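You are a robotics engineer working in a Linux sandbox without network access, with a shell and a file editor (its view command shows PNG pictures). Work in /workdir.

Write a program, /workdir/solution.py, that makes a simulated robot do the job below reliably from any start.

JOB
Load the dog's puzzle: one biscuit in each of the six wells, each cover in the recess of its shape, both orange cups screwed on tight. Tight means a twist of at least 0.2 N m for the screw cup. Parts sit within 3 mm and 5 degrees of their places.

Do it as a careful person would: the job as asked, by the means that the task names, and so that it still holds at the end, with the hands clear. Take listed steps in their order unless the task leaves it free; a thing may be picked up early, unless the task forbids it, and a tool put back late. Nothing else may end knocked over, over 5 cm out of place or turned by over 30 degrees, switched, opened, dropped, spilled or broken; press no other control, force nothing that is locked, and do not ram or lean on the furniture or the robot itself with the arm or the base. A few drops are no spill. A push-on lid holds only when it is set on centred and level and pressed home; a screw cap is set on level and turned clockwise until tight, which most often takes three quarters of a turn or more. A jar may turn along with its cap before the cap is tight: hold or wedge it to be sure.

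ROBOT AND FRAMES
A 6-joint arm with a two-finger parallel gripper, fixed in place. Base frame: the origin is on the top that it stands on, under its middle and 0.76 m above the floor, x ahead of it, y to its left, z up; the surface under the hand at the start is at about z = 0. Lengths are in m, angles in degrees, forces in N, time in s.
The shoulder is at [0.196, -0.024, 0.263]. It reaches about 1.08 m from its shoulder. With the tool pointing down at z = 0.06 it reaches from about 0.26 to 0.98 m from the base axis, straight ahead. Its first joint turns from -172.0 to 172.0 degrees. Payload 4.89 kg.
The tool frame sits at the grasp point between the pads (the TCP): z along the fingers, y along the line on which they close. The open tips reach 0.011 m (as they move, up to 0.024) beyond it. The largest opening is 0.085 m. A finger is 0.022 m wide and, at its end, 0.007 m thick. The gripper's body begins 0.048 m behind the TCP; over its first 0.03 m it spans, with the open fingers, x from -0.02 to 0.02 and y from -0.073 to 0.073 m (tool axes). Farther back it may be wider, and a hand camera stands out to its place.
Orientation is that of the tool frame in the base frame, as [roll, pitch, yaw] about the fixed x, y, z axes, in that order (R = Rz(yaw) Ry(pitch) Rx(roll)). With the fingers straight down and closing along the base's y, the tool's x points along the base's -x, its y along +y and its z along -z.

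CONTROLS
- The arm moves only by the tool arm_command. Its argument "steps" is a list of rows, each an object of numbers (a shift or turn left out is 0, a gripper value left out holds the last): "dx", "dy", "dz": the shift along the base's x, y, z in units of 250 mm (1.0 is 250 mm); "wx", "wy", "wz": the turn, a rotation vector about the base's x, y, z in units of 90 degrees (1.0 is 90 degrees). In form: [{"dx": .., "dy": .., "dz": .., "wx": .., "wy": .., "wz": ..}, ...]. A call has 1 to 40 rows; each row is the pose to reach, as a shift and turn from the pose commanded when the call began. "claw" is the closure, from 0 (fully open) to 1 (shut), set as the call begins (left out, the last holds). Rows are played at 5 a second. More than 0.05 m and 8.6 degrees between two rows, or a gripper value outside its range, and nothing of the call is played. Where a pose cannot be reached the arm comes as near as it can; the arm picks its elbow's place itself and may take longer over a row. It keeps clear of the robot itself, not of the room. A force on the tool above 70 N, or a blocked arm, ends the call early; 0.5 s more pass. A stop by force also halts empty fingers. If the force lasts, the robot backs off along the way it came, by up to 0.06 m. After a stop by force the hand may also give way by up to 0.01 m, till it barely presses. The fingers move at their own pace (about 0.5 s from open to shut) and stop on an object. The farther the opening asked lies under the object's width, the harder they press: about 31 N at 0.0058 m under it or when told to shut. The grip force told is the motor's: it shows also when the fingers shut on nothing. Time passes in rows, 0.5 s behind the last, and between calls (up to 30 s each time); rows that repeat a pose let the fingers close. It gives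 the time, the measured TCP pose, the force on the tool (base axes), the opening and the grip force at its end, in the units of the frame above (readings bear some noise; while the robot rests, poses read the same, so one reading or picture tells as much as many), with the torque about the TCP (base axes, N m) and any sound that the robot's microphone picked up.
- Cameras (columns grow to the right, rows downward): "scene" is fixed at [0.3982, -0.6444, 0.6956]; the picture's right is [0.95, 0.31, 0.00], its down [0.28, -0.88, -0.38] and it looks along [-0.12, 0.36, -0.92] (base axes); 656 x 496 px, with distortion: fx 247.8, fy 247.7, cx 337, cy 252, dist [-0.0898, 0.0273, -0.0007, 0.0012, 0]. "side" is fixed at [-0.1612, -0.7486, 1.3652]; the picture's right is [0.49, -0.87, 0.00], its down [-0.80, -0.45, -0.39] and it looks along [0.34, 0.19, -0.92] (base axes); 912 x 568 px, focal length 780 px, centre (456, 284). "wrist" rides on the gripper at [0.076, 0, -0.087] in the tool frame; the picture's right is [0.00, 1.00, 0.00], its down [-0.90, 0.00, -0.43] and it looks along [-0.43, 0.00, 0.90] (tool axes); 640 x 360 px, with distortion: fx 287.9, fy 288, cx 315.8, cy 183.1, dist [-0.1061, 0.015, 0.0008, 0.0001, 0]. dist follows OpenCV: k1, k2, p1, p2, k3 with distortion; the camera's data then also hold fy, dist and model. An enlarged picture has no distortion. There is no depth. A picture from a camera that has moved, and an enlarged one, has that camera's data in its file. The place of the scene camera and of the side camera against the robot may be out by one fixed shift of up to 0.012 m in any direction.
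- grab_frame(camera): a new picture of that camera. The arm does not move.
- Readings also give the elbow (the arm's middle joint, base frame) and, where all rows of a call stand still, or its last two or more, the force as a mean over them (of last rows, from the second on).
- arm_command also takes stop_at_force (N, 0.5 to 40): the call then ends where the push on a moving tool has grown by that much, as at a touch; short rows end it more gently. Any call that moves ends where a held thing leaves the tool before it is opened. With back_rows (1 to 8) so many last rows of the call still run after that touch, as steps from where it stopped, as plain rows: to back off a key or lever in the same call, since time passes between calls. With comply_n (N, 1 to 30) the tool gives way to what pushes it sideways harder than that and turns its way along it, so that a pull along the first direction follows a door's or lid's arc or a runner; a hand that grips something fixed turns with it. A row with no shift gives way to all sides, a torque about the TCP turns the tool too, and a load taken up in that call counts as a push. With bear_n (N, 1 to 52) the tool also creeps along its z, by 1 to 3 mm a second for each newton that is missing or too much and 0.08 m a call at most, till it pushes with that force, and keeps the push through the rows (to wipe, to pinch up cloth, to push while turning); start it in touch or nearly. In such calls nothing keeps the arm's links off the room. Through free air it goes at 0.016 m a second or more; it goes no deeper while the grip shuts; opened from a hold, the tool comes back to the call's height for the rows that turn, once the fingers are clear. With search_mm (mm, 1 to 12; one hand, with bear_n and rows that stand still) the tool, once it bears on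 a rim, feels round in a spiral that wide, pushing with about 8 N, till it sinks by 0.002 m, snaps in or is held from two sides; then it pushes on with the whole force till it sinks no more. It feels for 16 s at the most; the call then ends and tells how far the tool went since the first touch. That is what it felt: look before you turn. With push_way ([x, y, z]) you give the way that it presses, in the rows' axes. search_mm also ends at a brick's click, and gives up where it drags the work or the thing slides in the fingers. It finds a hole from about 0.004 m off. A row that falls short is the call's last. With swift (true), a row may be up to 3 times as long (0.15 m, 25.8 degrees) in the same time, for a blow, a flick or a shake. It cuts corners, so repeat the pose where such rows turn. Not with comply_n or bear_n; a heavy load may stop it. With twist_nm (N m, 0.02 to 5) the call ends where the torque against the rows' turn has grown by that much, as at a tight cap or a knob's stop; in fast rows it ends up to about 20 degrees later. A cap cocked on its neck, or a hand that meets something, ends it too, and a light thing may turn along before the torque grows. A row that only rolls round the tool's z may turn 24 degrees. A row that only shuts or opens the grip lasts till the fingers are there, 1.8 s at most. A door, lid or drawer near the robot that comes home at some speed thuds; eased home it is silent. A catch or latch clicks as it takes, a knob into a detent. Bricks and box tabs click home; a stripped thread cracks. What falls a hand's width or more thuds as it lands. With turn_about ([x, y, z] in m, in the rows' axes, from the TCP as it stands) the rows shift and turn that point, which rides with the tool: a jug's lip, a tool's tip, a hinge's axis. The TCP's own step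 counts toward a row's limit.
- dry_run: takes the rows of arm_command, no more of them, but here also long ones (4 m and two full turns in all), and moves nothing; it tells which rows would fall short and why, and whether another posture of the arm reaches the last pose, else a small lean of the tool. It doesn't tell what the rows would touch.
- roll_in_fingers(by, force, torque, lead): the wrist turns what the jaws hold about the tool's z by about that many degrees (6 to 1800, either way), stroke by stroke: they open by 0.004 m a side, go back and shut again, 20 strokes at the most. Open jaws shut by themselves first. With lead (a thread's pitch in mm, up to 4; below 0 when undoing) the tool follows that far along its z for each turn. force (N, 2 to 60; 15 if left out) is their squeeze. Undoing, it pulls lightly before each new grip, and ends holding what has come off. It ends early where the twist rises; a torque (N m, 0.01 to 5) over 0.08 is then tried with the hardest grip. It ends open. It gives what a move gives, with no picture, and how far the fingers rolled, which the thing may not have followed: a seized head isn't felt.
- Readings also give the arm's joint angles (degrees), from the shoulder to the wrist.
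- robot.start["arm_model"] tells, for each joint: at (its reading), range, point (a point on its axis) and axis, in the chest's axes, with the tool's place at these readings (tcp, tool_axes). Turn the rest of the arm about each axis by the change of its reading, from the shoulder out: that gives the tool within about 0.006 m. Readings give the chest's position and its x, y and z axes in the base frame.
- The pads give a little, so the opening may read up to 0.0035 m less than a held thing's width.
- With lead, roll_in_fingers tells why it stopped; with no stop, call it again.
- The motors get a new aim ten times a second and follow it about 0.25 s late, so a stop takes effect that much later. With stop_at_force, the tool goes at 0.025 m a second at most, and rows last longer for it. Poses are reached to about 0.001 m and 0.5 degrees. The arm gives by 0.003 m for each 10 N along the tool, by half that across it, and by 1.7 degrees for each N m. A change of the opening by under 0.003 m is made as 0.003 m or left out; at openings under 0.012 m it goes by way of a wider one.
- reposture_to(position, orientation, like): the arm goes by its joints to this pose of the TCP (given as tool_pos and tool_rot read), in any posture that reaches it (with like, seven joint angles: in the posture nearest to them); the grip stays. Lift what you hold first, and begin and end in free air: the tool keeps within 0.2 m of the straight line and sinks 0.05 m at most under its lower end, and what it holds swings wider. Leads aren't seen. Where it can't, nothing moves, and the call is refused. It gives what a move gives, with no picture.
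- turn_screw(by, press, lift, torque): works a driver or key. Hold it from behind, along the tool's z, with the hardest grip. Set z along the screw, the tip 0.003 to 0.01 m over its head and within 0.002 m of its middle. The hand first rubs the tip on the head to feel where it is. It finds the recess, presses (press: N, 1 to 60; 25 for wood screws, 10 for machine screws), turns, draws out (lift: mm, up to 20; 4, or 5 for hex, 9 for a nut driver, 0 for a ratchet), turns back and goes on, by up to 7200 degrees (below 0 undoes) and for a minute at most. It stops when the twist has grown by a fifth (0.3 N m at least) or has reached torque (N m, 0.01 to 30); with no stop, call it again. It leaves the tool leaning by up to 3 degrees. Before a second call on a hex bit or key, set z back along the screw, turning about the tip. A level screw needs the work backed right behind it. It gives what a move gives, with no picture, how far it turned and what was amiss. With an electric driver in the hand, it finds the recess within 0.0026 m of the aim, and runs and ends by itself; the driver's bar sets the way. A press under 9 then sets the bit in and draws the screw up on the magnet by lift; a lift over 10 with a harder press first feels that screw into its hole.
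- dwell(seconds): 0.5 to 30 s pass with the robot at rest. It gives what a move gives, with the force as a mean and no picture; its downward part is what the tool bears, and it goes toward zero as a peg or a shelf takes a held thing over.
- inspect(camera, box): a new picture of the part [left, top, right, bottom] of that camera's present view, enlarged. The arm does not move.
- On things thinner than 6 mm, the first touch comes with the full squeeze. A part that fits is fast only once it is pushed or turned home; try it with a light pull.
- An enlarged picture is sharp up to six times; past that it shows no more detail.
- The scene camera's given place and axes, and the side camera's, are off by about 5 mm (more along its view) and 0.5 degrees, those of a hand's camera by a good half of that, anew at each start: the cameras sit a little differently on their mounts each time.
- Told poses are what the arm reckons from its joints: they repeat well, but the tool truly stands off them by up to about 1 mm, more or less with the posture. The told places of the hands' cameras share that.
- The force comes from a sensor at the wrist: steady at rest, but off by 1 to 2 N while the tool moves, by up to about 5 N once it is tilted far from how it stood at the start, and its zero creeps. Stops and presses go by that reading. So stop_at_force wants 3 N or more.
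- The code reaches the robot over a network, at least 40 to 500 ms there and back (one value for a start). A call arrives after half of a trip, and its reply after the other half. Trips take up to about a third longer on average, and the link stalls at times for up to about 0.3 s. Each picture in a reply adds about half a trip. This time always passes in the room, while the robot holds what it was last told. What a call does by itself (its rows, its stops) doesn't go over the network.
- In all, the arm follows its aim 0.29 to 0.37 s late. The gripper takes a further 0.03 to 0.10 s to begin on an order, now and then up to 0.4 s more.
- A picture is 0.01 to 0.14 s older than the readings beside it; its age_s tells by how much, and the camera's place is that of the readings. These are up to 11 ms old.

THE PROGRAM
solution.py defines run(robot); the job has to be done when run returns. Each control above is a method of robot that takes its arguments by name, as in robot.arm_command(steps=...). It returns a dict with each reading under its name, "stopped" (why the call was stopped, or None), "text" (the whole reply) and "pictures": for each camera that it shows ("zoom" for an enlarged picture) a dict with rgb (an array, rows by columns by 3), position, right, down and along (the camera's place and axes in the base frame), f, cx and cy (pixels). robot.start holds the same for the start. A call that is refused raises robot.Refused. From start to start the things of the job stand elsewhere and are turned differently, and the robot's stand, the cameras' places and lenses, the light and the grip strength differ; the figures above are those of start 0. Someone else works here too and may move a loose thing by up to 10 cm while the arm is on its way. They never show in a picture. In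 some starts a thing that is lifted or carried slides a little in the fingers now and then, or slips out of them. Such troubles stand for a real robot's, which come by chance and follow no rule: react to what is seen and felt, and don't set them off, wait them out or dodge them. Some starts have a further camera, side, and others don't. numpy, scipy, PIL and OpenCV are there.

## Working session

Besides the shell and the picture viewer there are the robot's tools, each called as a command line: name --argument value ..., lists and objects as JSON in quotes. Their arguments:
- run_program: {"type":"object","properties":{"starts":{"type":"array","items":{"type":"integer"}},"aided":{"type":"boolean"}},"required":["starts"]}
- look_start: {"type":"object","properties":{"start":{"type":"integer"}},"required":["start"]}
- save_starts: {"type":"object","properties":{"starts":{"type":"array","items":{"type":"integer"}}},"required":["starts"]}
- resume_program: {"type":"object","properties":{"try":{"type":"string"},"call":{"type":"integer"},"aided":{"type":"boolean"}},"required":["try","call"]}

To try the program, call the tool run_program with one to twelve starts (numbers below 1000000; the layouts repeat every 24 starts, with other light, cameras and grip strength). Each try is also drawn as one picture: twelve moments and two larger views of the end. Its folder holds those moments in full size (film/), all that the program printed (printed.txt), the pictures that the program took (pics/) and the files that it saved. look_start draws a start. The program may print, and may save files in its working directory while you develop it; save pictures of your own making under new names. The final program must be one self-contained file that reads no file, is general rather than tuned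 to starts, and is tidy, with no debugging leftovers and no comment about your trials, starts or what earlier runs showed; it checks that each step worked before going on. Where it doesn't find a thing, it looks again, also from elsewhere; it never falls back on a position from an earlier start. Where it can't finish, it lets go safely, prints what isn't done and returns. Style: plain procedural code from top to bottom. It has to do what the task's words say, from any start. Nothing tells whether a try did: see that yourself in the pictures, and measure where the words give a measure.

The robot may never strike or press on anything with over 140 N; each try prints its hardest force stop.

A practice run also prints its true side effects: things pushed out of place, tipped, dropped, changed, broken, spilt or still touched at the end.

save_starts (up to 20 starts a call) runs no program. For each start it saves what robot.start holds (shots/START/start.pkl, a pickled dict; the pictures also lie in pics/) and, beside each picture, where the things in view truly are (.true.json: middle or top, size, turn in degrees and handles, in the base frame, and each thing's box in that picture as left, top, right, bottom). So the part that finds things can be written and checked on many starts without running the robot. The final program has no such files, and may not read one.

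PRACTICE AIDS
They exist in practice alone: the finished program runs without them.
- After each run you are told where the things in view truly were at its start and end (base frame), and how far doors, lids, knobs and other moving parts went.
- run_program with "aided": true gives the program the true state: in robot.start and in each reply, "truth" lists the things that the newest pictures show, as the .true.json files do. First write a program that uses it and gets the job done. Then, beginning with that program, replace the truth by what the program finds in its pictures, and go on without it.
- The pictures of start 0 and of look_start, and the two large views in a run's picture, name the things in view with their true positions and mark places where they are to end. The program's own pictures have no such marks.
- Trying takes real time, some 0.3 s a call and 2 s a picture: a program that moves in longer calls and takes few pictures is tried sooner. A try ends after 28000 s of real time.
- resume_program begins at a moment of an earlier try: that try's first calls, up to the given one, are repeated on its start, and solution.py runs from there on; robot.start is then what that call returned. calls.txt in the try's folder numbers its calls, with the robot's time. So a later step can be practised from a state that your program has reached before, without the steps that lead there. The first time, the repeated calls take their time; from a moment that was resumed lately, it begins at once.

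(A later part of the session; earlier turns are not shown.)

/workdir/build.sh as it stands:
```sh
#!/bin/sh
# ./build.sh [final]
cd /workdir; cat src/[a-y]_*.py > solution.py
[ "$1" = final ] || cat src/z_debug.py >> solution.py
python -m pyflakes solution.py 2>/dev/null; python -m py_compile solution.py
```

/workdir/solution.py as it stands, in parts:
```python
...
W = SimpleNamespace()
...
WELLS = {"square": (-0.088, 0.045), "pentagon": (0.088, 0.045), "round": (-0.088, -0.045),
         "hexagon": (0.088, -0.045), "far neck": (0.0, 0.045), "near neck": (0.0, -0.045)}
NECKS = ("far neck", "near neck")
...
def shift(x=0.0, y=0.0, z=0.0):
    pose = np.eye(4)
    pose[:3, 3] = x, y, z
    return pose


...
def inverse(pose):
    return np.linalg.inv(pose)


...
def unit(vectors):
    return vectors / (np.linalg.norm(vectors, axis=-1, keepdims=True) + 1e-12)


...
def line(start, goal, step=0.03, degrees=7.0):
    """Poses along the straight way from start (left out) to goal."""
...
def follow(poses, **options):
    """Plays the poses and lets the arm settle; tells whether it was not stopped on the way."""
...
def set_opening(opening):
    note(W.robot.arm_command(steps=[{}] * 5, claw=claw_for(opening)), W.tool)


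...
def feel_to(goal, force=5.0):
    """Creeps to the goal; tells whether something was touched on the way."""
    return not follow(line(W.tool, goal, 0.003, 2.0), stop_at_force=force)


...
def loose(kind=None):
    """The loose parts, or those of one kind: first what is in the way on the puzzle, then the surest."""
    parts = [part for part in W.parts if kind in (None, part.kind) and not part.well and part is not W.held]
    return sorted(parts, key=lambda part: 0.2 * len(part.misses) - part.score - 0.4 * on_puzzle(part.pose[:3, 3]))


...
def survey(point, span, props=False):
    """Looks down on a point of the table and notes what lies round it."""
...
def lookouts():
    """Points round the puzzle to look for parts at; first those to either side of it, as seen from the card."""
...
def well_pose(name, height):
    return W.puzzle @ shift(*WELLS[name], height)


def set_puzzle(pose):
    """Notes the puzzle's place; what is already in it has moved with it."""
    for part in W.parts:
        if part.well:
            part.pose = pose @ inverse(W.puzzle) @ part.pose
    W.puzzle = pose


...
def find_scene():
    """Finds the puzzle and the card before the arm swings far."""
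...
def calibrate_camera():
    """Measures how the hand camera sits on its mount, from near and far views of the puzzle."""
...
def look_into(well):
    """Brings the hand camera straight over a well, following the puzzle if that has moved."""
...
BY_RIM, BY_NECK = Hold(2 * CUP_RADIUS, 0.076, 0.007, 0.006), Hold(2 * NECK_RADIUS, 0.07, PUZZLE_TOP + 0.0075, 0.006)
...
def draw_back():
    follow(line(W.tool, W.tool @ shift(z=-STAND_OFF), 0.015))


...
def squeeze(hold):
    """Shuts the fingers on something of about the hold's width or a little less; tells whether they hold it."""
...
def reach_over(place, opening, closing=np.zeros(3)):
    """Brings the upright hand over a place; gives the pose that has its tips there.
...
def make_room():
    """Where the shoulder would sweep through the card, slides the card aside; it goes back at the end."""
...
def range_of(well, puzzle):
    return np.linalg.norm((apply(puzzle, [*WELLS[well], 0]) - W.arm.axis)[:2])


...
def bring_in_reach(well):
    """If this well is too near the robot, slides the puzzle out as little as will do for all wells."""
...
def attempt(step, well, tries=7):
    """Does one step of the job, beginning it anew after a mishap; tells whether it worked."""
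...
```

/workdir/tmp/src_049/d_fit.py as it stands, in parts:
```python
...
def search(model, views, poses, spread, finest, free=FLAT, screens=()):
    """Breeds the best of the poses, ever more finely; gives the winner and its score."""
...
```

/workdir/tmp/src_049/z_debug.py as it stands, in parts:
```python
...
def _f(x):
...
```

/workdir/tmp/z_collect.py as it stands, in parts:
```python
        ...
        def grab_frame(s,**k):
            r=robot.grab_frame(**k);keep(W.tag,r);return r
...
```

```bash
cd /workdir; cat src/b_motion.py; grep -n "BY_NECK" -r src | head; grep -n "def touch" -A28 src/*.py; grep -n "def squeeze" -A28 src/*.py
```

```text
# ---------------------------------------------------------------- the arm and the hand

POINTING_DOWN = np.diag([-1.0, 1.0, -1.0, 1.0])
FULL_OPENING, HALF_FINGER = 0.085, 0.011
# What the hand carries passes at this height, over everything that can stand on the puzzle.
CARRY_HEIGHT = 0.067
# The hand camera's place in the tool frame, and its line of sight through the part of the picture free of fingers.
CAMERA_AT, SIGHT = np.array([0.076, 0.0, -0.087]), unit(np.array([-0.26, 0.0, 0.97]))
STAND = [box(-0.115, 0.155, -0.218, 0.13, 0.064, 0.1), box(-0.1, 0.1, -0.17, 0.1, -1, 0.1),
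         prism(0, 0.03, 0, 1.5, (-0.08, -0.175))]
# Turned farther than this, the arm comes close to the stand's pole.
LEAST_SWING = -105


def arm_measures(start):
    """Link lengths and offsets of the arm, from the model that the robot gives."""
    model = start["arm_model"]
    points = np.array(model["point"]) + start["chest position"]
    tcp = np.array(model["tcp"]) + start["chest position"]
    left, along = np.array(model["axis"][1]), np.array(model["tool_axes"][2])
    side = (points - points[0]) @ left
    in_plane = points - np.outer(side, left)
    tool = (tcp - points[5]) @ along
    return SimpleNamespace(
        axis=points[0], shoulder_side=side[1], wrist_side=side[5], tool=tool,
        upper=np.linalg.norm(in_plane[3] - in_plane[1]), fore=np.linalg.norm(in_plane[4] - in_plane[3]),
        wrist=np.linalg.norm(tcp - tool * along - points[5]))


def posture_of(pose):
    """First joint, reach and height of the TCP, the tool's two leans, and the last joint."""
    wrist = pose[:3, 3] - W.arm.tool * pose[:3, 2] - W.arm.axis
    aside = np.arcsin(min(1.0, W.arm.wrist_side / np.hypot(wrist[0], wrist[1])))
    swing = np.degrees(np.arctan2(wrist[1], wrist[0]) - aside)
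    back = turn(z=-swing) @ shift(*-W.arm.axis)
    lean = back @ pose @ POINTING_DOWN
    pitch, roll, spin = np.degrees([np.arctan2(lean[0, 2], lean[2, 2]), -np.arcsin(lean[1, 2]),
                                    np.arctan2(lean[1, 0], lean[1, 1])])
    return np.array([swing, lean[0, 3], pose[2, 3], pitch, roll, -spin])


def pose_of(posture):
    swing, reach, height, pitch, roll, spin = posture
    pose = turn(y=pitch) @ turn(x=roll) @ turn(z=-spin) @ POINTING_DOWN
    pose[:3, 3] = reach, W.arm.wrist_side + W.arm.tool * pose[1, 2], height
    return shift(W.arm.axis[0], W.arm.axis[1]) @ turn(z=swing) @ pose


def wrist_turn(pose):
    """How far the last joint has to turn from where it is to reach the pose."""
    return abs(posture_of(pose)[5] - posture_of(W.tool)[5])


def arm_spheres(pose):
    """Rows (x, y, z, radius) that fill the upper arm and the forearm, or None where the pose is out of reach."""
    arm = W.arm
    swing, _, _, pitch, roll, spin = posture_of(pose)
    frame = shift(*arm.axis) @ turn(z=swing)
    hub = apply(inverse(frame), pose[:3, 3] - arm.tool * pose[:3, 2])
    bend = hub - arm.wrist * turn(y=pitch)[:3, 0]
    span = np.hypot(bend[0], bend[2])
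    folded = (span ** 2 - arm.upper ** 2 - arm.fore ** 2) / (2 * arm.upper * arm.fore)
    if not (-0.93 < folded < 0.975 and bend[0] > 0.03 and abs(spin) < 171 and abs(roll) < 65):
        return None
    rise = np.arctan2(bend[2], bend[0]) + np.arccos((span ** 2 + arm.upper ** 2 - arm.fore ** 2)
                                                    / (2 * span * arm.upper))
    elbow = arm.upper * np.array([np.cos(rise), 0, np.sin(rise)])
    left = np.array([0, arm.shoulder_side, 0])
    links = [([*(0.6 * left), 0.083], [*(1.1 * left), 0.083], 4),
             ([*left, 0.07], [*(elbow / 2 + left), 0.058], 7),
             ([*(elbow / 2 + left), 0.058], [*(elbow + left), 0.07], 7),
             ([*elbow, 0.046], [bend[0], 0.005, bend[2], 0.046], 14),
             ([bend[0], -0.02, bend[2], 0.052], [*bend, 0.052], 6),
             ([*bend, 0.052], [*hub, 0.052], 4)]
    spheres = np.vstack([np.linspace(*link) for link in links])
    spheres[:, :3] = apply(frame, spheres[:, :3])
    return spheres[:18], spheres[18:]


def tip_reach(opening):
    """How far the finger tips stand out beyond the TCP; they swing on an arc as they close."""
    return np.sqrt(0.0575 ** 2 - (opening / 2 - 0.0055) ** 2) - 0.033


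def hand_spheres(opening):
    """Rows (x, y, z, radius) on the fingers and in the gripper's body, in the tool frame."""
    tip = tip_reach(opening)
    rows = [(x * (HALF_FINGER + 0.06 * up), side * (opening / 2 + out * (0.007 + 0.47 * up)), tip - up,
             0.001 + 0.08 * up)
            for side, x, out, up in product((-1, 1), (-1, -0.5, 0, 0.5, 1), (0, 1),
                                            (0, 0.005, 0.011, 0.02, 0.03, 0.04, 0.05))]
    knuckle = max(opening / 2 + 0.012, 0.042)
    rows += [(0, side * knuckle, z, 0.026) for side, z in product((-1, 0, 1), (tip - 0.068, -0.075))]
    rows += [(0, 0, -z, 0.052) for z in (0.10, 0.13, 0.16, 0.19, 0.22, 0.26)]
    rows += [(0.082, 0, -0.10, 0.034), (0.055, 0, -0.11, 0.02), (-0.045, 0, -0.12, 0.035)]
    return np.array(rows)


def hand_solids(opening):
    """The fingers and their links as the hand camera sees them, in the tool frame."""
    tip, half = tip_reach(opening), opening / 2
    finger = np.vstack([box(-0.0125, 0.0125, half, 1, tip - 0.06, tip),
                        [0, 0.905, 0.425, -0.905 * (half + 0.008) - 0.425 * tip]])
    link = box(-0.02, 0.02, half + 0.002, max(half + 0.033, 0.064), -0.1, tip - 0.036)
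    mirror = [1, -1, 1, 1]
    return [finger, link, finger * mirror, link * mirror, box(-0.02, 0.02, -0.06, 0.06, -0.1, -0.03)]


def card_solids():
    return [] if W.card is None else placed(W.card, [card_solid()])


def fixed_solids():
    """The table, the stand, the card with what stands behind it, the boards and the plate."""
    solids = [np.array([[0, 0, 1, 0]])] + STAND + card_solids()
    if W.card is not None:
        solids += placed(W.card, [box(-0.25, 0.32, CARD_FOOT, 0.45, -1, 0.19)])
    for name, pose in W.props.items():
        solids += placed(pose, [prop_solid(name)])
    return solids


def obstacles(but=None):
    solids = fixed_solids()
    if W.puzzle is not None:
        solids += placed(W.puzzle, puzzle_solids())
    for part in W.parts:
        if part is not but and part is not W.held and part.score > 0.35:
            solids += placed(part.pose, part_solids(part.kind))
    return solids


def clearance(pose, spheres, solids):
    """The least gap between the solids and the arm with these tool-frame spheres; -1 if out of reach."""
    arm = arm_spheres(pose)
    if arm is None:
        return -1.0
    upper, fore = arm
    points, radii = np.vstack([apply(pose, spheres[:, :3]), fore[:, :3]]), np.r_[spheres[:, 3], fore[:, 3]]
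    gaps = [(gap_to(solid, points) - radii).min() for solid in solids]
    # The shoulder cannot keep its distance from the card till that is slid aside.
    radii = upper[:, 3] - 0.01 * (np.arange(len(upper)) < 4)
    return min(gaps + [(gap_to(solid, upper[:, :3]) - radii).min() for solid in card_solids()])


def moving_spheres(opening):
    """The hand together with what it holds."""
    spheres = hand_spheres(opening)
    if W.held is None:
        return spheres
    rim = apply(W.grip, EDGES[W.held.kind][::3, :3])
    return np.vstack([spheres, np.c_[rim, np.full(len(rim), 0.001)]])


# ---------------------------------------------------------------- moving

def note(reply, aim=None):
    """Keeps a reply's readings. Where the tool has reached its aim, the aim is truer than the noisy reading."""
    W.reply, W.opening = reply, reply["opening"]
    W.reading = shift(*reply["tool_pos"])
    W.reading[:3, :3] = Rotation.from_euler("xyz", reply["tool_rot"], degrees=True).as_matrix()
    arrived = aim is not None and not reply["stopped"] and distance(aim, W.reading) < 0.002
    W.tool = aim if arrived and angle_between(aim, W.reading) < 0.7 else W.reading
    if W.held is not None and reply["grasp_force"] < 1:
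        kind = W.held.kind
        let_fall()
        raise Failed(f"the {kind} slipped out of the fingers")
    if any(words in (reply["stopped"] or "") for words in ("passed its limit", "blocked")):
        raise Failed("the hand met something hard")


def forget(part):
    W.parts = [other for other in W.parts if other is not part]


def let_fall():
    """Notes that the held part has left the fingers and lies astray somewhere below them."""
    forget(W.held)
    W.strays[W.held.kind] += 1
    W.held, W.unsure_at = None, (W.tool @ W.grip)[:3, 3] * [1, 1, 0]


def rows_through(poses):
    """Rows for the robot. Past half a turn the rotation vector goes on growing rather than flip round."""
    rows, spin = [], np.zeros(3)
    for pose in poses:
        short = turn_between(W.tool, pose)
        spin = min(short, short - 360 * unit(short), key=lambda other: np.linalg.norm(other - spin))
        values = np.r_[(pose[:3, 3] - W.tool[:3, 3]) / 0.25, spin / 90]
        rows.append(dict(zip(("dx", "dy", "dz", "wx", "wy", "wz"), values.tolist())))
    return rows


def line(start, goal, step=0.03, degrees=7.0):
    """Poses along the straight way from start (left out) to goal."""
    spin = turn_between(start, goal)
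    count = int(max(1, np.ceil(distance(start, goal) / step), np.ceil(np.linalg.norm(spin) / degrees)))
    poses = []
    for share in np.arange(1, count + 1) / count:
        pose = turn(*(share * spin)) @ start
        pose[:3, 3] = start[:3, 3] + share * (goal[:3, 3] - start[:3, 3])
        poses.append(pose)
    return poses


def sweep(start, goal):
    """Poses from one posture (left out) to another, with the arm swinging about its first joint."""
    change = abs(goal - start)
    length = np.radians(change[0]) * max(start[1], goal[1]) + np.hypot(change[1], change[2]) + 0.004 * change[4]
    spin = abs(goal[0] - start[0] - goal[5] + start[5]) + change[3] + change[4]
    count = int(max(1, np.ceil(length / 0.035), np.ceil(spin / 7)))
    return [pose_of(start + (goal - start) * (index + 1) / count) for index in range(count)]


def claw_for(opening):
    return float(np.clip(1 - opening / FULL_OPENING, 0, 1))


def follow(poses, **options):
    """Plays the poses and lets the arm settle; tells whether it was not stopped on the way."""
    poses = list(poses) + [poses[-1]] * 2
    for first in range(0, len(poses), 36):
        batch = poses[first:first + 36]
        note(W.robot.arm_command(steps=rows_through(batch), **options), batch[-1])
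        if W.reply["stopped"] or "out of reach" in W.reply["text"]:
            return False
    return True


def set_opening(opening):
    note(W.robot.arm_command(steps=[{}] * 5, claw=claw_for(opening)), W.tool)


def rise(height):
    follow(line(W.tool, shift(z=height) @ W.tool, 0.015))


def feel_to(goal, force=5.0):
    """Creeps to the goal; tells whether something was touched on the way."""
    return not follow(line(W.tool, goal, 0.003, 2.0), stop_at_force=force)


def plan_route(goal, opening):
    """A clear way to the goal, as low as it can be, or None."""
    spheres, solids = moving_spheres(opening), obstacles()
    if clearance(goal, spheres, solids) < 0:
        return None
    start, end = posture_of(W.tool), posture_of(goal)
    least = min(0.004, clearance(W.tool, spheres, solids) - 0.001, clearance(goal, spheres, solids) - 0.001)
    lowest = CARRY_HEIGHT + spheres[:, 2].max()
    routes = [[start, end]] if distance(W.tool, goal) < 0.03 or min(start[2], end[2]) > lowest else []
    for height in lowest + np.array([0, 0.02, 0.06, 0.13, 0.21, 0.29]):
        up, over = start.copy(), end.copy()
        up[2], over[2] = max(height, start[2]), max(height, end[2])
        turned, unturned = np.r_[up[:3], over[3:]], np.r_[over[:3], up[3:]]
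        routes += [[start, up, over, end], [start, up, turned, over, end], [start, up, unturned, over, end]]
    for route in routes:
        poses = [pose for a, b in zip(route, route[1:]) if abs(a - b).max() > 1e-6 for pose in sweep(a, b)]
        if all(clearance(pose, spheres, solids) > least for pose in poses):
            return poses or [goal]
    return None


def robot_accepts(poses):
    """Asks the robot whether it can pass through these poses."""
    chosen = poses[::-(len(poses) // 30 + 1)][::-1]
    return "would fall short" not in W.robot.dry_run(steps=rows_through(chosen))["text"]


def travel(goal, opening=None, then=()):
    """Goes to the goal by a clear way, if there is one and the poses in `then` can be reached from it."""
    route = plan_route(goal, W.opening if opening is None else opening)
    if route is None or not robot_accepts(route + list(then)):
        return False
    follow(route, **({} if opening is None else {"claw": claw_for(opening)}))
    return distance(W.tool, goal) < 0.005


src/g_card.py:87:    pose = reach_over(well_pose(neck, BY_NECK.height), BY_NECK.opening, unit((goal - W.puzzle)[:3, 3]))
src/g_card.py:88:    if not feel_to(pose) and squeeze(BY_NECK):
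src/g_card.py:92:    set_opening(BY_NECK.opening)
src/f_grasp.py:8:BY_RIM, BY_NECK = Hold(2 * CUP_RADIUS, 0.076, 0.007, 0.006), Hold(2 * NECK_RADIUS, 0.07, PUZZLE_TOP + 0.0075, 0.006)
src/f_grasp.py:297:def touch(place, stroke=None):
src/f_grasp.py-298-    """Feels down to a place with the shut fingers; gives how far over it they met something, or else 0.
src/f_grasp.py-299-
src/f_grasp.py-300-    With `stroke`, what they met is drawn along that far under their light touch.
src/f_grasp.py-301-    """
src/f_grasp.py-302-    pose = reach_over(place, 0.0)
src/f_grasp.py-303-    met = feel_to(pose, 3.0)
src/f_grasp.py-304-    height = W.tool[2, 3] - pose[2, 3] if met else 0.0
src/f_grasp.py-305-    if met and stroke is not None:
src/f_grasp.py-306-        follow(line(W.tool, shift(*stroke) @ W.tool, 0.001), bear_n=3)
src/f_grasp.py-307-    rise(0.04)
src/f_grasp.py-308-    return height
src/f_grasp.py-309-
src/f_grasp.py-310-
src/f_grasp.py:134:def squeeze(hold):
src/f_grasp.py-135-    """Shuts the fingers on something of about the hold's width or a little less; tells whether they hold it."""
src/f_grasp.py-136-    for narrower in 0.8 * hold.bite * np.arange(4):
src/f_grasp.py-137-        set_opening(hold.width - hold.bite - narrower)
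src/f_grasp.py-138-        if W.reply["grasp_force"] > 1500 * hold.bite:
src/f_grasp.py-139-            return -0.009 < W.opening - hold.width < 0.0035
src/f_grasp.py-140-        # The gripper makes no small changes, so the next try begins from a wider opening.
src/f_grasp.py-141-        set_opening(W.opening + 0.004)
src/f_grasp.py-142-    return False
src/f_grasp.py-143-
src/f_grasp.py-144-
src/f_grasp.py-145-def grasp_at(part, hold, pose):
src/f_grasp.py-146-    """Goes in to the grasp pose that the open hand stands before, grips the part and lifts it."""
src/f_grasp.py-147-    part.misses.append(pose)
src/f_grasp.py-148-    touched = feel_to(pose)
src/f_grasp.py-149-    if distance(W.tool, pose) > 0.003:
src/f_grasp.py-150-        draw_back()
src/f_grasp.py-151-        raise Failed(f"the fingers met something beside the {part.kind}")
src/f_grasp.py-152-    if touched:
src/f_grasp.py-153-        rise(0.001)
src/f_grasp.py-154-    if not squeeze(hold):
src/f_grasp.py-155-        set_opening(hold.opening)
src/f_grasp.py-156-        draw_back()
src/f_grasp.py-157-        raise Failed(f"the fingers missed the {part.kind}")
src/f_grasp.py-158-    W.held, W.hold, W.grip = part, hold, inverse(W.tool) @ part.pose
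src/f_grasp.py-159-    lifted = shift(z=0.012) @ W.tool
src/f_grasp.py-160-    follow([lifted] + line(lifted, shift(z=0.005) @ pose @ shift(z=-STAND_OFF), 0.015))
src/f_grasp.py-161-
src/f_grasp.py-162-
```

```bash
cd /workdir; cat > tmp/x_slide.py <<'EOF'

_CAP[0] = 1200
_LIFT = [0.0]; _STEP = [0.003]
def _offs(tag):
    r = W.robot.grab_frame(camera="scene")
    T = _truth["t"]; pz = next((t for t in T if t["name"] == "dog puzzle"), None)
    out = []
    for t in T:
        if "biscuit" in t["name"] and t["centre"][2] < 0.03:
            c = np.array(t["centre"][:2]); 
            if pz is None: continue
            d = c - pz["centre"][:2]
            a = np.radians(pz.get("yaw") or 0)
            loc = np.array([np.cos(a) * d[0] + np.sin(a) * d[1], -np.sin(a) * d[0] + np.cos(a) * d[1]])
            if np.linalg.norm(d) < 0.11: out.append(f"{t['name'][-1]}({loc[0]*1e3:.1f},{loc[1]*1e3:.1f})")
    print(tag, pz and (pz["centre"], pz.get("yaw")), " ".join(out))
def _slide(goal):
    neck = max(NECKS, key=lambda neck: range_of(neck, W.puzzle))
    look_into(neck)
    pose = reach_over(well_pose(neck, BY_NECK.height), BY_NECK.opening, unit((goal - W.puzzle)[:3, 3]))
    if not feel_to(pose) and squeeze(BY_NECK):
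        grip = inverse(W.tool) @ W.puzzle
        f0 = W.reply["wrist_force"]
        end = shift(z=W.puzzle[2, 3] - goal[2, 3]) @ goal @ inverse(grip)
        up = shift(z=_LIFT[0])
        follow([up @ W.tool] + line(up @ W.tool, up @ end, _STEP[0], 2.0), stop_at_force=25.0)
        print("   force", f0, W.reply["wrist_force"], W.reply["moment"], W.reply["stopped"], W.reply["t"])
        follow([end])
        set_puzzle(W.tool @ grip)
    set_opening(BY_NECK.opening)
    draw_back()
    look_into(neck)
def load_puzzle(undone):
    undone.clear()
    find_scene(); make_room(); calibrate_camera()
    for place in lookouts()[:2]: survey(place, 0.36, props=True)
    source = np.median([part.pose[:3, 3] for part in loose("biscuit")[:6]] or [W.arm.axis], axis=0)
    wells = sorted(WELLS, key=lambda well: -np.linalg.norm(well_pose(well, 0)[:3, 3] - source))
    for well in wells[:4]: attempt(load_biscuit, well)
    for well in WELLS: bring_in_reach(well)
    home, out = W.puzzle_home, W.puzzle
    print("home", _f(home), "out", _f(out)); _offs("start")
    if home is None: return
    variants = [(0.0, 0.003), (0.002, 0.003), (0.004, 0.003), (0.002, 0.0015)]
    k = int(abs(W.robot.start["pictures"]["scene"]["position"][0]) * 1e4) % 4
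    for lift, step in variants[k:] + variants[:k]:
        _LIFT[0], _STEP[0] = lift, step
        _slide(home); _offs(f"back lift {lift} step {step}")
        _slide(out); _offs(f"out  lift {lift} step {step}")
EOF
./build.sh; cat tmp/x_slide.py >> solution.py; python -m py_compile solution.py; ls; ls tries 2>/dev/null | tail -3
```

```text
__pycache__
build.sh
log.txt
pics
runs
shots
solution.py
src
src_013
src_015
src_016
src_018
start0
tmp
```

run_program --starts '[3,27,51,75]' --aided true

```text
start 3: the program ran to its end; ended at 471 s after 276 calls; force stops 0; side effects: none; picture: runs/050_start3/film.png
truly, at the start (base frame, m): dog puzzle middle [0.369, 0.074, 0.024], turned 141.0 degrees; bone biscuit middle [0.118, 0.168, 0.006], turned -57.0 degrees; bone biscuit middle [0.09, 0.41, 0.012], turned -43.0 degrees; bone biscuit middle [0.175, 0.376, 0.016], turned -35.0 degrees; bone biscuit middle [0.052, 0.311, 0.016], turned -6.0 degrees; bone biscuit middle [0.136, 0.323, 0.016], turned 160.0 degrees; bone biscuit middle [0.002, 0.35, 0.006], turned -87.0 degrees; square cover middle [0.476, -0.185, 0.016], turned 130.0 degrees; pentagon cover middle [0.633, 0.001, 0.026], turned -39.0 degrees; round cover middle [0.587, -0.129, 0.026], turned -146.0 degrees; hexagon cover middle [0.726, -0.158, 0.026], turned -45.0 degrees; screw cup middle [0.511, -0.09, 0.022], turned -45.0 degrees; screw cup middle [0.655, -0.087, 0.022], turned -45.0 degrees; cover board middle [0.619, -0.124, 0.005], turned -45.0 degrees; leaflet middle [0.585, 0.299, 0.133], turned -43.0 degrees
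truly, at the end (base frame, m): dog puzzle middle [0.439, 0.125, 0.024], turned 141.0 degrees; bone biscuit middle [0.118, 0.168, 0.006], turned -57.0 degrees; bone biscuit middle [0.09, 0.41, 0.012], turned -43.0 degrees; bone biscuit middle [0.47, 0.161, 0.015], turned -82.0 degrees; bone biscuit middle [0.48, 0.032, 0.015], turned -95.0 degrees; bone biscuit middle [0.411, 0.089, 0.015], turned 114.0 degrees; bone biscuit middle [0.538, 0.102, 0.015], turned 172.0 degrees; square cover middle [0.476, -0.185, 0.016], turned 130.0 degrees; pentagon cover middle [0.633, 0.001, 0.026], turned -39.0 degrees; round cover middle [0.587, -0.129, 0.026], turned -146.0 degrees; hexagon cover middle [0.726, -0.158, 0.026], turned -45.0 degrees; screw cup middle [0.511, -0.09, 0.022], turned -45.0 degrees; screw cup middle [0.655, -0.087, 0.022], turned -45.0 degrees; leaflet middle [0.585, 0.299, 0.133], turned -43.0 degrees; cover board middle [0.619, -0.124, 0.005], turned -45.0 degrees; pillar candle middle [0.773, 0.337, 0.067], turned -45.0 degrees
home <369.7 73.7 -0.5 y141.0 t0.0> out <437.5 124.2 0.1 y136.6 t0.5>
start ([0.437, 0.124, 0.024], 137.0) t(-0.2,-46.7) t(-87.6,45.5) t(0.1,43.9) t(-90.0,-45.7)
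   force [4.0, 2.7, 0.4] [5.6, 5.4, 0.4] [-0.11, 0.11, -0.08] None 270.3
back lift 0.0 step 0.003 ([0.37, 0.075, 0.024], 141.0) t(-0.5,-45.5) t(-90.7,43.7) t(-0.3,44.8) t(-90.2,-46.0)
   force [0.1, 1.1, 2.0] [-5.7, -1.8, 0.4] [-0.23, 0.17, 0.05] None 295.3
out  lift 0.0 step 0.003 ([0.438, 0.126, 0.024], 137.0) t(-0.9,-46.0) t(-89.0,45.6) t(0.2,45.3) t(-90.7,-44.9)
   force [-0.7, 0.0, 0.5] [4.9, 6.0, -1.4] [-0.17, 0.2, -0.11] None 320.5
back lift 0.002 step 0.003 ([0.37, 0.074, 0.024], 143.0) t(-0.9,-47.0) t(-90.3,43.4) t(-0.9,44.4) t(-90.1,-46.6)
   force [-0.7, 0.1, 3.7] [-6.1, -1.5, -3.2] [0.1, -0.23, -0.12] None 345.2
out  lift 0.002 step 0.003 ([0.437, 0.125, 0.024], 138.0) t(-0.4,-47.4) t(-90.4,45.1) t(0.2,44.6) t(-90.2,-46.3)
   force [-0.4, 0.0, 0.8] [3.4, 4.8, -1.8] [0.1, -0.29, 0.11] None 369.8
back lift 0.004 step 0.003 ([0.372, 0.074, 0.024], 144.0) t(-0.3,-47.2) t(-90.9,45.2) t(-0.7,45.2) t(-90.9,-45.0)
   force [-0.7, 0.0, 1.1] [-3.7, -1.3, -4.9] [-0.15, 0.03, -0.04] None 396.6
out  lift 0.004 step 0.003 ([0.437, 0.124, 0.024], 139.0) t(-1.2,-47.4) t(-88.8,47.3) t(0.3,45.3) t(-90.3,-44.0)
   force [-0.6, -0.2, 0.6] [2.7, 4.5, -1.1] [0.16, -0.36, 0.07] None 427.8
back lift 0.002 step 0.0015 ([0.372, 0.071, 0.024], 145.0) t(0.3,-47.4) t(-89.5,45.9) t(0.1,45.2) t(-89.1,-45.3)
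   force [-0.2, 0.1, 0.8] [-4.3, -2.5, -3.3] [-0.06, -0.08, 0.1] None 459.3
out  lift 0.002 step 0.0015 ([0.439, 0.125, 0.024], 141.0) t(-1.4,-47.5) t(-90.4,46.5) t(-0.9,45.6) t(-91.4,-44.4)
The puzzle is loaded.

start 27: the program ran to its end; ended at 509 s after 274 calls; force stops 0; side effects: none; picture: runs/050_start27/film.png
truly, at the start (base frame, m): dog puzzle middle [0.369, 0.074, 0.024], turned 141.0 degrees; bone biscuit middle [0.118, 0.168, 0.006], turned -57.0 degrees; bone biscuit middle [0.09, 0.41, 0.012], turned -43.0 degrees; bone biscuit middle [0.175, 0.376, 0.016], turned -35.0 degrees; bone biscuit middle [0.052, 0.311, 0.016], turned -6.0 degrees; bone biscuit middle [0.136, 0.323, 0.016], turned 160.0 degrees; bone biscuit middle [0.002, 0.35, 0.006], turned -87.0 degrees; square cover middle [0.476, -0.185, 0.016], turned 130.0 degrees; pentagon cover middle [0.633, 0.001, 0.026], turned -39.0 degrees; round cover middle [0.587, -0.129, 0.026], turned -146.0 degrees; hexagon cover middle [0.726, -0.158, 0.026], turned -45.0 degrees; screw cup middle [0.511, -0.09, 0.022], turned -45.0 degrees; screw cup middle [0.655, -0.087, 0.022], turned -45.0 degrees; cover board middle [0.619, -0.124, 0.005], turned -45.0 degrees
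truly, at the end (base frame, m): dog puzzle middle [0.434, 0.125, 0.024], turned 137.0 degrees; bone biscuit middle [0.118, 0.168, 0.006], turned -57.0 degrees; bone biscuit middle [0.09, 0.41, 0.012], turned -43.0 degrees; bone biscuit middle [0.533, 0.097, 0.015], turned -107.0 degrees; bone biscuit middle [0.402, 0.09, 0.015], turned -71.0 degrees; bone biscuit middle [0.47, 0.031, 0.015], turned 78.0 degrees; bone biscuit middle [0.466, 0.159, 0.015], turned -157.0 degrees; square cover middle [0.476, -0.185, 0.016], turned 130.0 degrees; pentagon cover middle [0.633, 0.001, 0.026], turned -39.0 degrees; round cover middle [0.587, -0.129, 0.026], turned -146.0 degrees; hexagon cover middle [0.726, -0.158, 0.026], turned -45.0 degrees; screw cup middle [0.511, -0.09, 0.022], turned -45.0 degrees; screw cup middle [0.655, -0.087, 0.022], turned -45.0 degrees; leaflet middle [0.585, 0.299, 0.133], turned -43.0 degrees; biscuit board middle [0.187, 0.308, 0.005], turned -45.0 degrees; pepper mill middle [0.716, 0.404, 0.09], turned 54.0 degrees
home <368.4 72.5 -0.2 y141.5 t0.0> out <434.3 123.4 0.2 y135.7 t0.1>
start ([0.435, 0.124, 0.024], 136.0) t(-89.2,-43.0) t(0.1,44.6) t(-87.6,47.5) t(-0.8,-45.2)
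   force [-0.3, 0.3, 0.3] [5.1, 5.6, -1.1] [-0.05, 0.08, -0.03] None 292.3
back lift 0.0 step 0.003 ([0.367, 0.075, 0.024], 139.0) t(-89.0,-45.5) t(-1.2,44.0) t(-90.5,43.2) t(0.4,-44.7)
   force [0.4, 0.5, -0.4] [-7.0, -2.5, -0.1] [-0.13, 0.23, -0.03] None 319.7
out  lift 0.0 step 0.003 ([0.431, 0.125, 0.024], 135.0) t(-91.2,-44.5) t(-1.4,45.3) t(-89.8,47.4) t(-0.7,-46.0)
   force [-0.1, -0.1, 0.2] [6.9, 5.8, 0.9] [-0.05, 0.02, 0.12] None 346.7
back lift 0.002 step 0.003 ([0.366, 0.076, 0.024], 139.0) t(-91.8,-45.3) t(-1.1,45.4) t(-91.2,43.9) t(-1.1,-46.0)
   force [-0.3, 1.4, 0.4] [-5.5, -3.2, -0.9] [-0.14, 0.01, 0.01] None 373.9
out  lift 0.002 step 0.003 ([0.431, 0.125, 0.024], 134.0) t(-91.1,-45.4) t(-0.1,46.0) t(-89.9,46.5) t(-0.6,-46.7)
   force [-0.8, -0.1, 2.9] [3.3, 5.8, -0.4] [0.11, -0.05, -0.03] None 400.5
back lift 0.004 step 0.003 ([0.37, 0.074, 0.024], 141.0) t(-90.2,-46.0) t(-0.1,46.2) t(-91.3,44.4) t(-0.5,-45.5)
   force [-0.1, 3.5, -0.3] [-4.9, -3.7, -3.2] [-0.13, 0.17, 0.01] None 427.9
out  lift 0.004 step 0.003 ([0.433, 0.123, 0.024], 136.0) t(-90.6,-45.8) t(-0.6,46.7) t(-89.0,46.1) t(-0.1,-46.0)
   force [-0.5, -0.4, 0.2] [5.1, 5.7, -2.1] [-0.17, 0.06, 0.02] None 461.3
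back lift 0.002 step 0.0015 ([0.367, 0.073, 0.024], 142.0) t(-90.5,-46.6) t(0.1,47.0) t(-90.9,43.2) t(-0.7,-46.2)
   force [-0.7, 1.1, -0.1] [-5.4, -3.4, -1.8] [-0.24, 0.17, 0.04] None 495.4
out  lift 0.002 step 0.0015 ([0.434, 0.125, 0.024], 137.0) t(-91.5,-47.0) t(-0.5,47.4) t(-90.4,44.2) t(-0.2,-46.7)
The puzzle is loaded.

start 51: the program ran to its end; ended at 471 s after 273 calls; force stops 0; side effects: none; picture: runs/050_start51/film.png
truly, at the start (base frame, m): dog puzzle middle [0.369, 0.073, 0.024], turned 141.0 degrees; bone biscuit middle [0.118, 0.168, 0.006], turned -57.0 degrees; bone biscuit middle [0.09, 0.41, 0.012], turned -43.0 degrees; bone biscuit middle [0.175, 0.376, 0.016], turned -35.0 degrees; bone biscuit middle [0.052, 0.311, 0.016], turned -6.0 degrees; bone biscuit middle [0.137, 0.323, 0.016], turned 160.0 degrees; bone biscuit middle [0.002, 0.35, 0.006], turned -88.0 degrees; square cover middle [0.476, -0.185, 0.016], turned 130.0 degrees; pentagon cover middle [0.633, 0.001, 0.026], turned -39.0 degrees; round cover middle [0.587, -0.129, 0.026], turned -146.0 degrees; hexagon cover middle [0.726, -0.158, 0.026], turned -45.0 degrees; screw cup middle [0.511, -0.09, 0.022], turned -45.0 degrees; screw cup middle [0.655, -0.087, 0.022], turned -45.0 degrees; leaflet middle [0.586, 0.299, 0.133], turned -43.0 degrees; pepper mill middle [0.717, 0.404, 0.09], turned 54.0 degrees; drinking glass middle [0.649, 0.469, 0.055], turned 49.0 degrees
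truly, at the end (base frame, m): dog puzzle middle [0.435, 0.125, 0.024], turned 137.0 degrees; bone biscuit middle [0.118, 0.168, 0.006], turned -57.0 degrees; bone biscuit middle [0.09, 0.41, 0.012], turned -43.0 degrees; bone biscuit middle [0.467, 0.159, 0.015], turned -70.0 degrees; bone biscuit middle [0.466, 0.031, 0.015], turned -100.0 degrees; bone biscuit middle [0.405, 0.092, 0.015], turned 111.0 degrees; bone biscuit middle [0.533, 0.097, 0.015], turned 170.0 degrees; square cover middle [0.476, -0.185, 0.016], turned 130.0 degrees; pentagon cover middle [0.633, 0.001, 0.026], turned -39.0 degrees; round cover middle [0.587, -0.129, 0.026], turned -146.0 degrees; hexagon cover middle [0.726, -0.158, 0.026], turned -45.0 degrees; screw cup middle [0.511, -0.09, 0.022], turned -45.0 degrees; screw cup middle [0.655, -0.087, 0.022], turned -45.0 degrees; leaflet middle [0.586, 0.299, 0.133], turned -43.0 degrees; cover board middle [0.619, -0.124, 0.005], turned -45.0 degrees; pillar candle middle [0.773, 0.337, 0.067], turned -45.0 degrees
home <368.6 74.5 -0.1 y141.4 t0.0> out <436.4 125.1 0.1 y136.6 t0.4>
start ([0.437, 0.124, 0.024], 137.0) t(-0.2,-45.3) t(-84.7,46.8) t(0.2,45.3) t(-90.7,-44.9)
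   force [0.3, 0.4, 0.6] [3.6, 3.1, -0.7] [-0.1, 0.12, -0.08] None 270.1
back lift 0.004 step 0.003 ([0.371, 0.074, 0.024], 142.0) t(0.1,-45.6) t(-85.5,46.1) t(-0.1,45.6) t(-90.3,-45.2)
   force [-0.3, -0.7, 0.1] [-5.7, -2.9, -2.5] [0.09, -0.09, 0.06] None 294.9
out  lift 0.004 step 0.003 ([0.436, 0.125, 0.024], 137.0) t(-0.2,-45.3) t(-86.1,46.9) t(-1.2,45.3) t(-90.7,-44.9)
   force [-3.9, -3.2, 0.1] [4.7, 4.4, -4.6] [0.13, -0.21, 0.01] None 326.4
back lift 0.002 step 0.0015 ([0.369, 0.074, 0.024], 142.0) t(0.1,-45.6) t(-84.7,46.7) t(-0.1,45.6) t(-90.3,-45.2)
   force [0.1, -0.3, 0.0] [-6.2, -2.9, 1.1] [-0.27, 0.48, -0.08] None 357.9
out  lift 0.002 step 0.0015 ([0.437, 0.127, 0.024], 137.0) t(-0.2,-45.3) t(-85.4,47.6) t(-1.2,45.3) t(-90.7,-44.9)
   force [0.8, -0.7, 0.5] [3.7, 5.1, -0.2] [0.15, -0.12, -0.03] None 383.3
back lift 0.0 step 0.003 ([0.37, 0.075, 0.024], 142.0) t(0.1,-45.6) t(-86.3,45.5) t(-0.9,45.0) t(-91.1,-45.8)
   force [-0.3, -0.6, -0.1] [-4.7, -2.8, 0.0] [-0.21, 0.34, -0.03] None 408.1
out  lift 0.0 step 0.003 ([0.437, 0.127, 0.024], 137.0) t(-0.2,-46.7) t(-86.8,46.2) t(-1.2,45.3) t(-90.8,-46.4)
   force [-0.6, -0.3, 0.3] [3.9, 3.8, -3.6] [-0.06, 0.14, -0.02] None 433.5
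back lift 0.002 step 0.003 ([0.37, 0.075, 0.024], 142.0) t(0.1,-45.6) t(-87.5,47.1) t(-0.9,45.0) t(-90.3,-45.2)
   force [-3.5, -2.6, 0.2] [-5.8, -2.3, -0.7] [-0.2, 0.3, -0.07] None 458.4
out  lift 0.002 step 0.003 ([0.435, 0.125, 0.024], 137.0) t(-0.2,-46.7) t(-86.8,47.6) t(-0.6,44.6) t(-90.8,-46.4)
The puzzle is loaded.

start 75: the program ran to its end; ended at 508 s after 273 calls; force stops 0; side effects: none; picture: runs/050_start75/film.png
truly, at the start (base frame, m): dog puzzle middle [0.369, 0.073, 0.024], turned 141.0 degrees; bone biscuit middle [0.118, 0.168, 0.006], turned -57.0 degrees; bone biscuit middle [0.09, 0.41, 0.012], turned -43.0 degrees; bone biscuit middle [0.175, 0.376, 0.016], turned -35.0 degrees; bone biscuit middle [0.052, 0.311, 0.016], turned -6.0 degrees; bone biscuit middle [0.137, 0.323, 0.016], turned 160.0 degrees; bone biscuit middle [0.002, 0.35, 0.006], turned -88.0 degrees; square cover middle [0.476, -0.185, 0.016], turned 130.0 degrees; pentagon cover middle [0.633, 0.001, 0.026], turned -39.0 degrees; round cover middle [0.587, -0.129, 0.026], turned -146.0 degrees; hexagon cover middle [0.726, -0.158, 0.026], turned -45.0 degrees; screw cup middle [0.511, -0.09, 0.022], turned -45.0 degrees; screw cup middle [0.655, -0.087, 0.022], turned -45.0 degrees; leaflet middle [0.586, 0.299, 0.133], turned -43.0 degrees; pepper mill middle [0.717, 0.404, 0.09], turned 54.0 degrees; drinking glass middle [0.649, 0.469, 0.055], turned 49.0 degrees
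truly, at the end (base frame, m): dog puzzle middle [0.437, 0.127, 0.024], turned 137.0 degrees; bone biscuit middle [0.118, 0.168, 0.006], turned -57.0 degrees; bone biscuit middle [0.09, 0.41, 0.012], turned -43.0 degrees; bone biscuit middle [0.467, 0.16, 0.015], turned -71.0 degrees; bone biscuit middle [0.473, 0.033, 0.015], turned -97.0 degrees; bone biscuit middle [0.407, 0.094, 0.015], turned 113.0 degrees; bone biscuit middle [0.535, 0.1, 0.015], turned 167.0 degrees; square cover middle [0.476, -0.185, 0.016], turned 130.0 degrees; pentagon cover middle [0.633, 0.001, 0.026], turned -39.0 degrees; round cover middle [0.587, -0.129, 0.026], turned -146.0 degrees; hexagon cover middle [0.726, -0.158, 0.026], turned -45.0 degrees; screw cup middle [0.511, -0.09, 0.022], turned -45.0 degrees; screw cup middle [0.655, -0.087, 0.022], turned -45.0 degrees; leaflet middle [0.586, 0.299, 0.133], turned -43.0 degrees; cover board middle [0.619, -0.124, 0.005], turned -45.0 degrees; pillar candle middle [0.773, 0.337, 0.067], turned -45.0 degrees
home <368.2 74.2 0.1 y141.4 t0.0> out <435.6 125.2 0.2 y136.3 t0.3>
start ([0.436, 0.125, 0.024], 136.0) t(-0.0,-43.1) t(-87.6,47.5) t(-0.6,45.3) t(-90.6,-45.8)
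   force [-2.1, -2.3, -0.5] [3.5, 4.5, -1.6] [-0.04, 0.07, 0.09] None 292.4
back lift 0.002 step 0.003 ([0.371, 0.075, 0.024], 141.0) t(0.4,-43.4) t(-88.4,45.5) t(-0.3,44.8) t(-89.5,-46.8)
   force [0.3, 0.2, 0.3] [-5.2, -3.9, -1.0] [0.09, -0.15, -0.01] None 319.6
out  lift 0.002 step 0.003 ([0.435, 0.125, 0.024], 137.0) t(1.3,-43.9) t(-87.5,46.9) t(0.2,45.3) t(-90.0,-45.7)
   force [0.3, -0.4, 0.2] [5.5, 4.2, -3.0] [0.16, -0.12, -0.08] None 346.3
back lift 0.004 step 0.003 ([0.371, 0.075, 0.024], 143.0) t(0.3,-43.6) t(-87.5,48.0) t(-0.7,45.8) t(-90.5,-44.4)
   force [0.2, -0.7, 0.7] [-5.3, -3.8, -3.6] [0.08, -0.11, -0.12] None 373.2
out  lift 0.004 step 0.003 ([0.435, 0.125, 0.024], 137.0) t(0.6,-43.2) t(-88.2,47.7) t(-0.5,46.0) t(-90.0,-45.7)
   force [-0.3, -0.3, 0.6] [5.0, 5.3, 0.3] [0.17, -0.05, -0.09] None 406.8
back lift 0.002 step 0.0015 ([0.369, 0.074, 0.024], 142.0) t(0.3,-44.2) t(-89.1,45.9) t(-0.9,45.0) t(-89.7,-46.0)
   force [0.2, -0.2, -0.1] [-6.9, -3.7, 2.3] [-0.14, 0.36, -0.12] None 440.4
out  lift 0.002 step 0.0015 ([0.436, 0.126, 0.024], 138.0) t(0.5,-43.9) t(-88.9,46.4) t(-0.5,45.3) t(-90.2,-46.3)
   force [-0.6, -0.6, 0.0] [5.2, 5.5, 1.3] [0.27, -0.23, -0.03] None 467.5
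back lift 0.0 step 0.003 ([0.369, 0.074, 0.024], 143.0) t(-0.5,-44.2) t(-91.7,43.6) t(-0.9,44.4) t(-90.7,-45.8)
   force [0.2, 0.2, 3.9] [-3.4, -3.6, -0.4] [-0.07, 0.22, 0.22] None 494.7
out  lift 0.0 step 0.003 ([0.437, 0.127, 0.024], 137.0) t(0.6,-44.6) t(-90.4,44.2) t(-0.6,44.6) t(-90.1,-47.1)
The puzzle is loaded.
```

```bash
cd /workdir; cp tmp/final_049.py solution.py; for f in runs/0{29,34,36,38,18,19,20,25}_start*/log.txt; do n=$(grep -c "\] slide_puzzle" $f); s=${f#*start}; s=${s%%/*}; [ $n -gt 0 ] && { echo "== $f layout $((s%24))"; grep -E "\] (slide_puzzle|load_biscuit|fit_cover|screw_cup)" $f | sed 's/^ *//' | awk '{ if ($3=="slide_puzzle") printf "%s ", $0; else printf "%s ", substr($3,1,1)}'; echo; grep -m1 "refine puzzle" $f; }; done 2>/dev/null | head -80
```

```text
== runs/034_start171/log.txt layout 3
l l [133s #78] slide_puzzle <428.8 94.6 0.0 y121.1 t0.0> l l l l l f f f f s s s s s [721s #411] slide_puzzle <418.0 86.7 0.0 y112.7 t0.0> s s [815s #460] slide_puzzle <368.8 74.6 0.0 y141.1 t0.0> s 
  refine puzzle (<367.2 76.0 0.0 y141.0 t0.0>,0.9559)
== runs/036_start171/log.txt layout 3
l l [168s #96] slide_puzzle <438.3 124.5 0.1 y136.2 t0.0> l l l l f f f f s [610s #359] slide_puzzle <368.3 74.5 0.1 y141.2 t0.0> s 
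  refine puzzle (<367.3 76.2 0.0 y141.0 t0.0>,0.9559)
== runs/020_start123/log.txt layout 3
l l [164s #79] slide_puzzle <438.5 123.1 -0.5 y136.2 t0.0> l l l l f f f f s [682s #338] slide_puzzle <368.5 73.1 -0.5 y141.2 t0.0> s 
  refine puzzle (<370.0 73.7 0.0 y141.3 t0.0>,0.9521)
== runs/025_start147/log.txt layout 3
l l l [146s #90] slide_puzzle <438.3 122.7 -0.3 y136.3 t0.0> l l l l f f f f s [582s #353] slide_puzzle <368.3 72.7 -0.3 y141.3 t0.0> s 
  refine puzzle (<368.9 72.4 0.0 y141.4 t0.0>,0.9318)
```

```bash
cd /workdir; python - <<'EOF'
import re,glob,numpy as np
first=[];last=[];nud=0;n=0
for f in glob.glob('runs/0[23][0-9]_start*/log.txt'):
    if f.split('/')[1][:3] not in('029','036','038'): continue
    L=open(f).read().split('\n'); cur=[]
    for l in L:
        m=re.search(r'biscuit_in \S+.*?(\d\.\d+) \[bone biscuit \[ *(-?\d+)\.? +(-?\d+)\.?',l)
        if m: cur.append(np.hypot(int(m[2]),int(m[3])))
        if 'holds_biscuit' in l and cur:
            first.append(cur[0]); last.append(cur[-1]); nud+=len(cur)>1; n+=1; cur=[]
print(n,nud); print(np.histogram(first,[0,.5,1.2,1.7,2.1,2.5,2.9,3.1,4,9])[0]); print(np.histogram(last,[0,.5,1.2,1.7,2.1,2.5,2.9,3.1,4,9])[0])
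EOF
```

```text
125 15
[11 35 32 14 17  4  1  7  4]
[14 40 32 15 16  4  0  4  0]
```

```bash
cd /workdir; python - <<'EOF'
import re,glob,numpy as np
for f in sorted(glob.glob('runs/0[23][0-9]_start*/log.txt')):
    if f.split('/')[1][:3] not in('029','036','038'): continue
    L=open(f).read().split('\n'); cur=[]; txt=[]
    for i,l in enumerate(L):
        m=re.search(r'biscuit_in \S+.*?(\d\.\d+) \[bone biscuit \[ *(-?\d+)\.? +(-?\d+)\.?',l)
        if m: cur.append(np.hypot(int(m[2]),int(m[3]))); txt+= [x.strip()[:150] for x in L[i-1:i+1]]
        elif cur and ' touch ' in l: txt.append(l.strip()[:150])
        if 'holds_biscuit' in l and cur:
            if cur[-1]>2.6 or len(cur)>2: print(f); print('\n'.join('    '+t for t in txt))
            cur=[]; txt=[]
EOF
grep -n "def look_into" -A22 src/*.py
```

```text
runs/036_start170/log.txt
    refine sunk biscuit (<676.4 -309.7 8.7 y-29.9 t0.0>,0.4853)
    biscuit_in round 0.49 [bone biscuit [-4.  5. 26.] tilt 37 z [0.009, 0.044]]
    touch <669.3 -304.9 17.7 y179.9 t0.0>  -> 19.1
    refine sunk biscuit (<668.3 -305.6 9.1 y-53.5 t0.0>,0.8235)
    biscuit_in round 0.82 [bone biscuit [ 2.  2. 15.] tilt 0 z [0.009, 0.021]]
runs/036_start173/log.txt
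    refine sunk biscuit (<237.8 -549.1 9.0 y-173.4 t0.0>,0.7794)
    biscuit_in far neck 0.78 [bone biscuit [ 2.  2. 15.] tilt 0 z [0.009, 0.021]]
runs/036_start191/log.txt
    refine sunk biscuit (<595.0 -500.6 9.0 y-170.0 t0.0>,0.7941)
    biscuit_in square 0.79 [bone biscuit [ 2.  2. 15.] tilt 0 z [0.009, 0.021]]
runs/036_start191/log.txt
    refine sunk biscuit (<505.7 -505.0 9.1 y-85.8 t0.0>,0.7206)
    biscuit_in far neck 0.72 [bone biscuit [ 3.  1. 15.] tilt 0 z [0.009, 0.021]]
runs/036_start192/log.txt
    refine sunk biscuit (<372.9 -505.5 8.9 y-24.5 t0.0>,0.7941)
    biscuit_in far neck 0.79 [bone biscuit [ 2. -2. 15.] tilt 0 z [0.009, 0.021]]
runs/038_start200/log.txt
    refine sunk biscuit (<609.1 -396.5 8.8 y149.9 t0.0>,0.8235)
    biscuit_in hexagon 0.82 [bone biscuit [-3. -2. 15.] tilt 0 z [0.009, 0.021]]
runs/038_start201/log.txt
    refine sunk biscuit (<521.4 -394.5 8.9 y175.9 t0.0>,0.6912)
    biscuit_in near neck 0.69 [bone biscuit [ 2.  3. 15.] tilt 0 z [0.009, 0.021]]
    touch <519.7 -395.9 17.9 y0.1 t0.0>  -> 2.7
runs/038_start202/log.txt
    refine sunk biscuit (<468.9 -253.1 8.8 y2.5 t0.0>,0.5294)
    biscuit_in far neck 0.53 [bone biscuit [ 0. -1. 15.] tilt 0 z [0.009, 0.021]]
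    touch <470.8 -254.9 17.8 y0.1 t0.0>  -> 2.6
    touch <469.9 -254.0 17.8 y0.1 t0.0> [ 1.9 -1.9] -> 2.9
    refine sunk biscuit (<468.2 -252.6 8.6 y8.6 t0.0>,0.4118)
    biscuit_in far neck 0.41 [bone biscuit [ 1. -1. 15.] tilt 0 z [0.009, 0.021]]
    touch <470.8 -254.9 17.6 y0.1 t0.0>  -> 2.6
    touch <469.5 -253.8 17.6 y0.1 t0.0> [ 2.5 -2.2] -> 2.7
    refine sunk biscuit (<468.5 -253.5 8.8 y6.0 t0.0>,0.4706)
    biscuit_in far neck 0.47 [bone biscuit [ 1. -1. 15.] tilt 0 z [0.009, 0.021]]
    touch <470.8 -255.0 17.8 y0.1 t0.0>  -> 2.6
    touch <469.5 -254.2 17.8 y0.1 t0.0> [ 2.6 -1.6] -> 2.7
    refine sunk biscuit (<468.4 -253.8 8.7 y7.8 t0.0>,0.3824)
    biscuit_in far neck 0.38 [bone biscuit [ 1. -1. 15.] tilt 0 z [0.009, 0.021]]
    touch <470.7 -254.9 17.7 y0.1 t0.0>  -> 2.5
    touch <469.5 -254.3 17.7 y0.1 t0.0> [ 2.4 -1.3] -> 2.6
    refine sunk biscuit (<468.5 -253.6 8.8 y5.1 t0.0>,0.4265)
    biscuit_in far neck 0.43 [bone biscuit [ 1. -1. 15.] tilt 0 z [0.009, 0.021]]
    touch <470.8 -254.9 17.8 y0.1 t0.0>  -> 2.7
    touch <469.7 -254.1 17.8 y0.1 t0.0> [ 2.1 -1.6] -> 2.5
    refine sunk biscuit (<468.4 -253.5 8.9 y6.7 t0.0>,0.3676)
    biscuit_in far neck 0.37 [bone biscuit [ 1. -1. 15.] tilt 0 z [0.009, 0.021]]
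    touch <470.7 -255.1 17.9 y0.1 t0.0>  -> 2.6
runs/038_start203/log.txt
    refine sunk biscuit (<609.8 249.6 9.3 y68.3 t0.0>,0.8088)
    biscuit_in pentagon 0.81 [bone biscuit [-1.  3. 15.] tilt 0 z [0.009, 0.021]]
src/e_find.py:387:def look_into(well):
src/e_find.py-388-    """Brings the hand camera straight over a well, following the puzzle if that has moved."""
src/e_find.py-389-    for _ in range(3):
src/e_find.py-390-        before = W.puzzle
src/e_find.py-391-        if look_at(well_pose(well, WELL_FLOOR)[:3, 3], 0.17, strictness=2.0) and check_puzzle():
src/e_find.py-392-            if distance(before, W.puzzle) < 0.004:
src/e_find.py-393-                return
src/e_find.py-394-        else:
src/e_find.py-395-            find_puzzle_again()
src/e_find.py-396-    raise Failed("the well could not be looked into")
src/e_find.py-397-
src/e_find.py-398-
```

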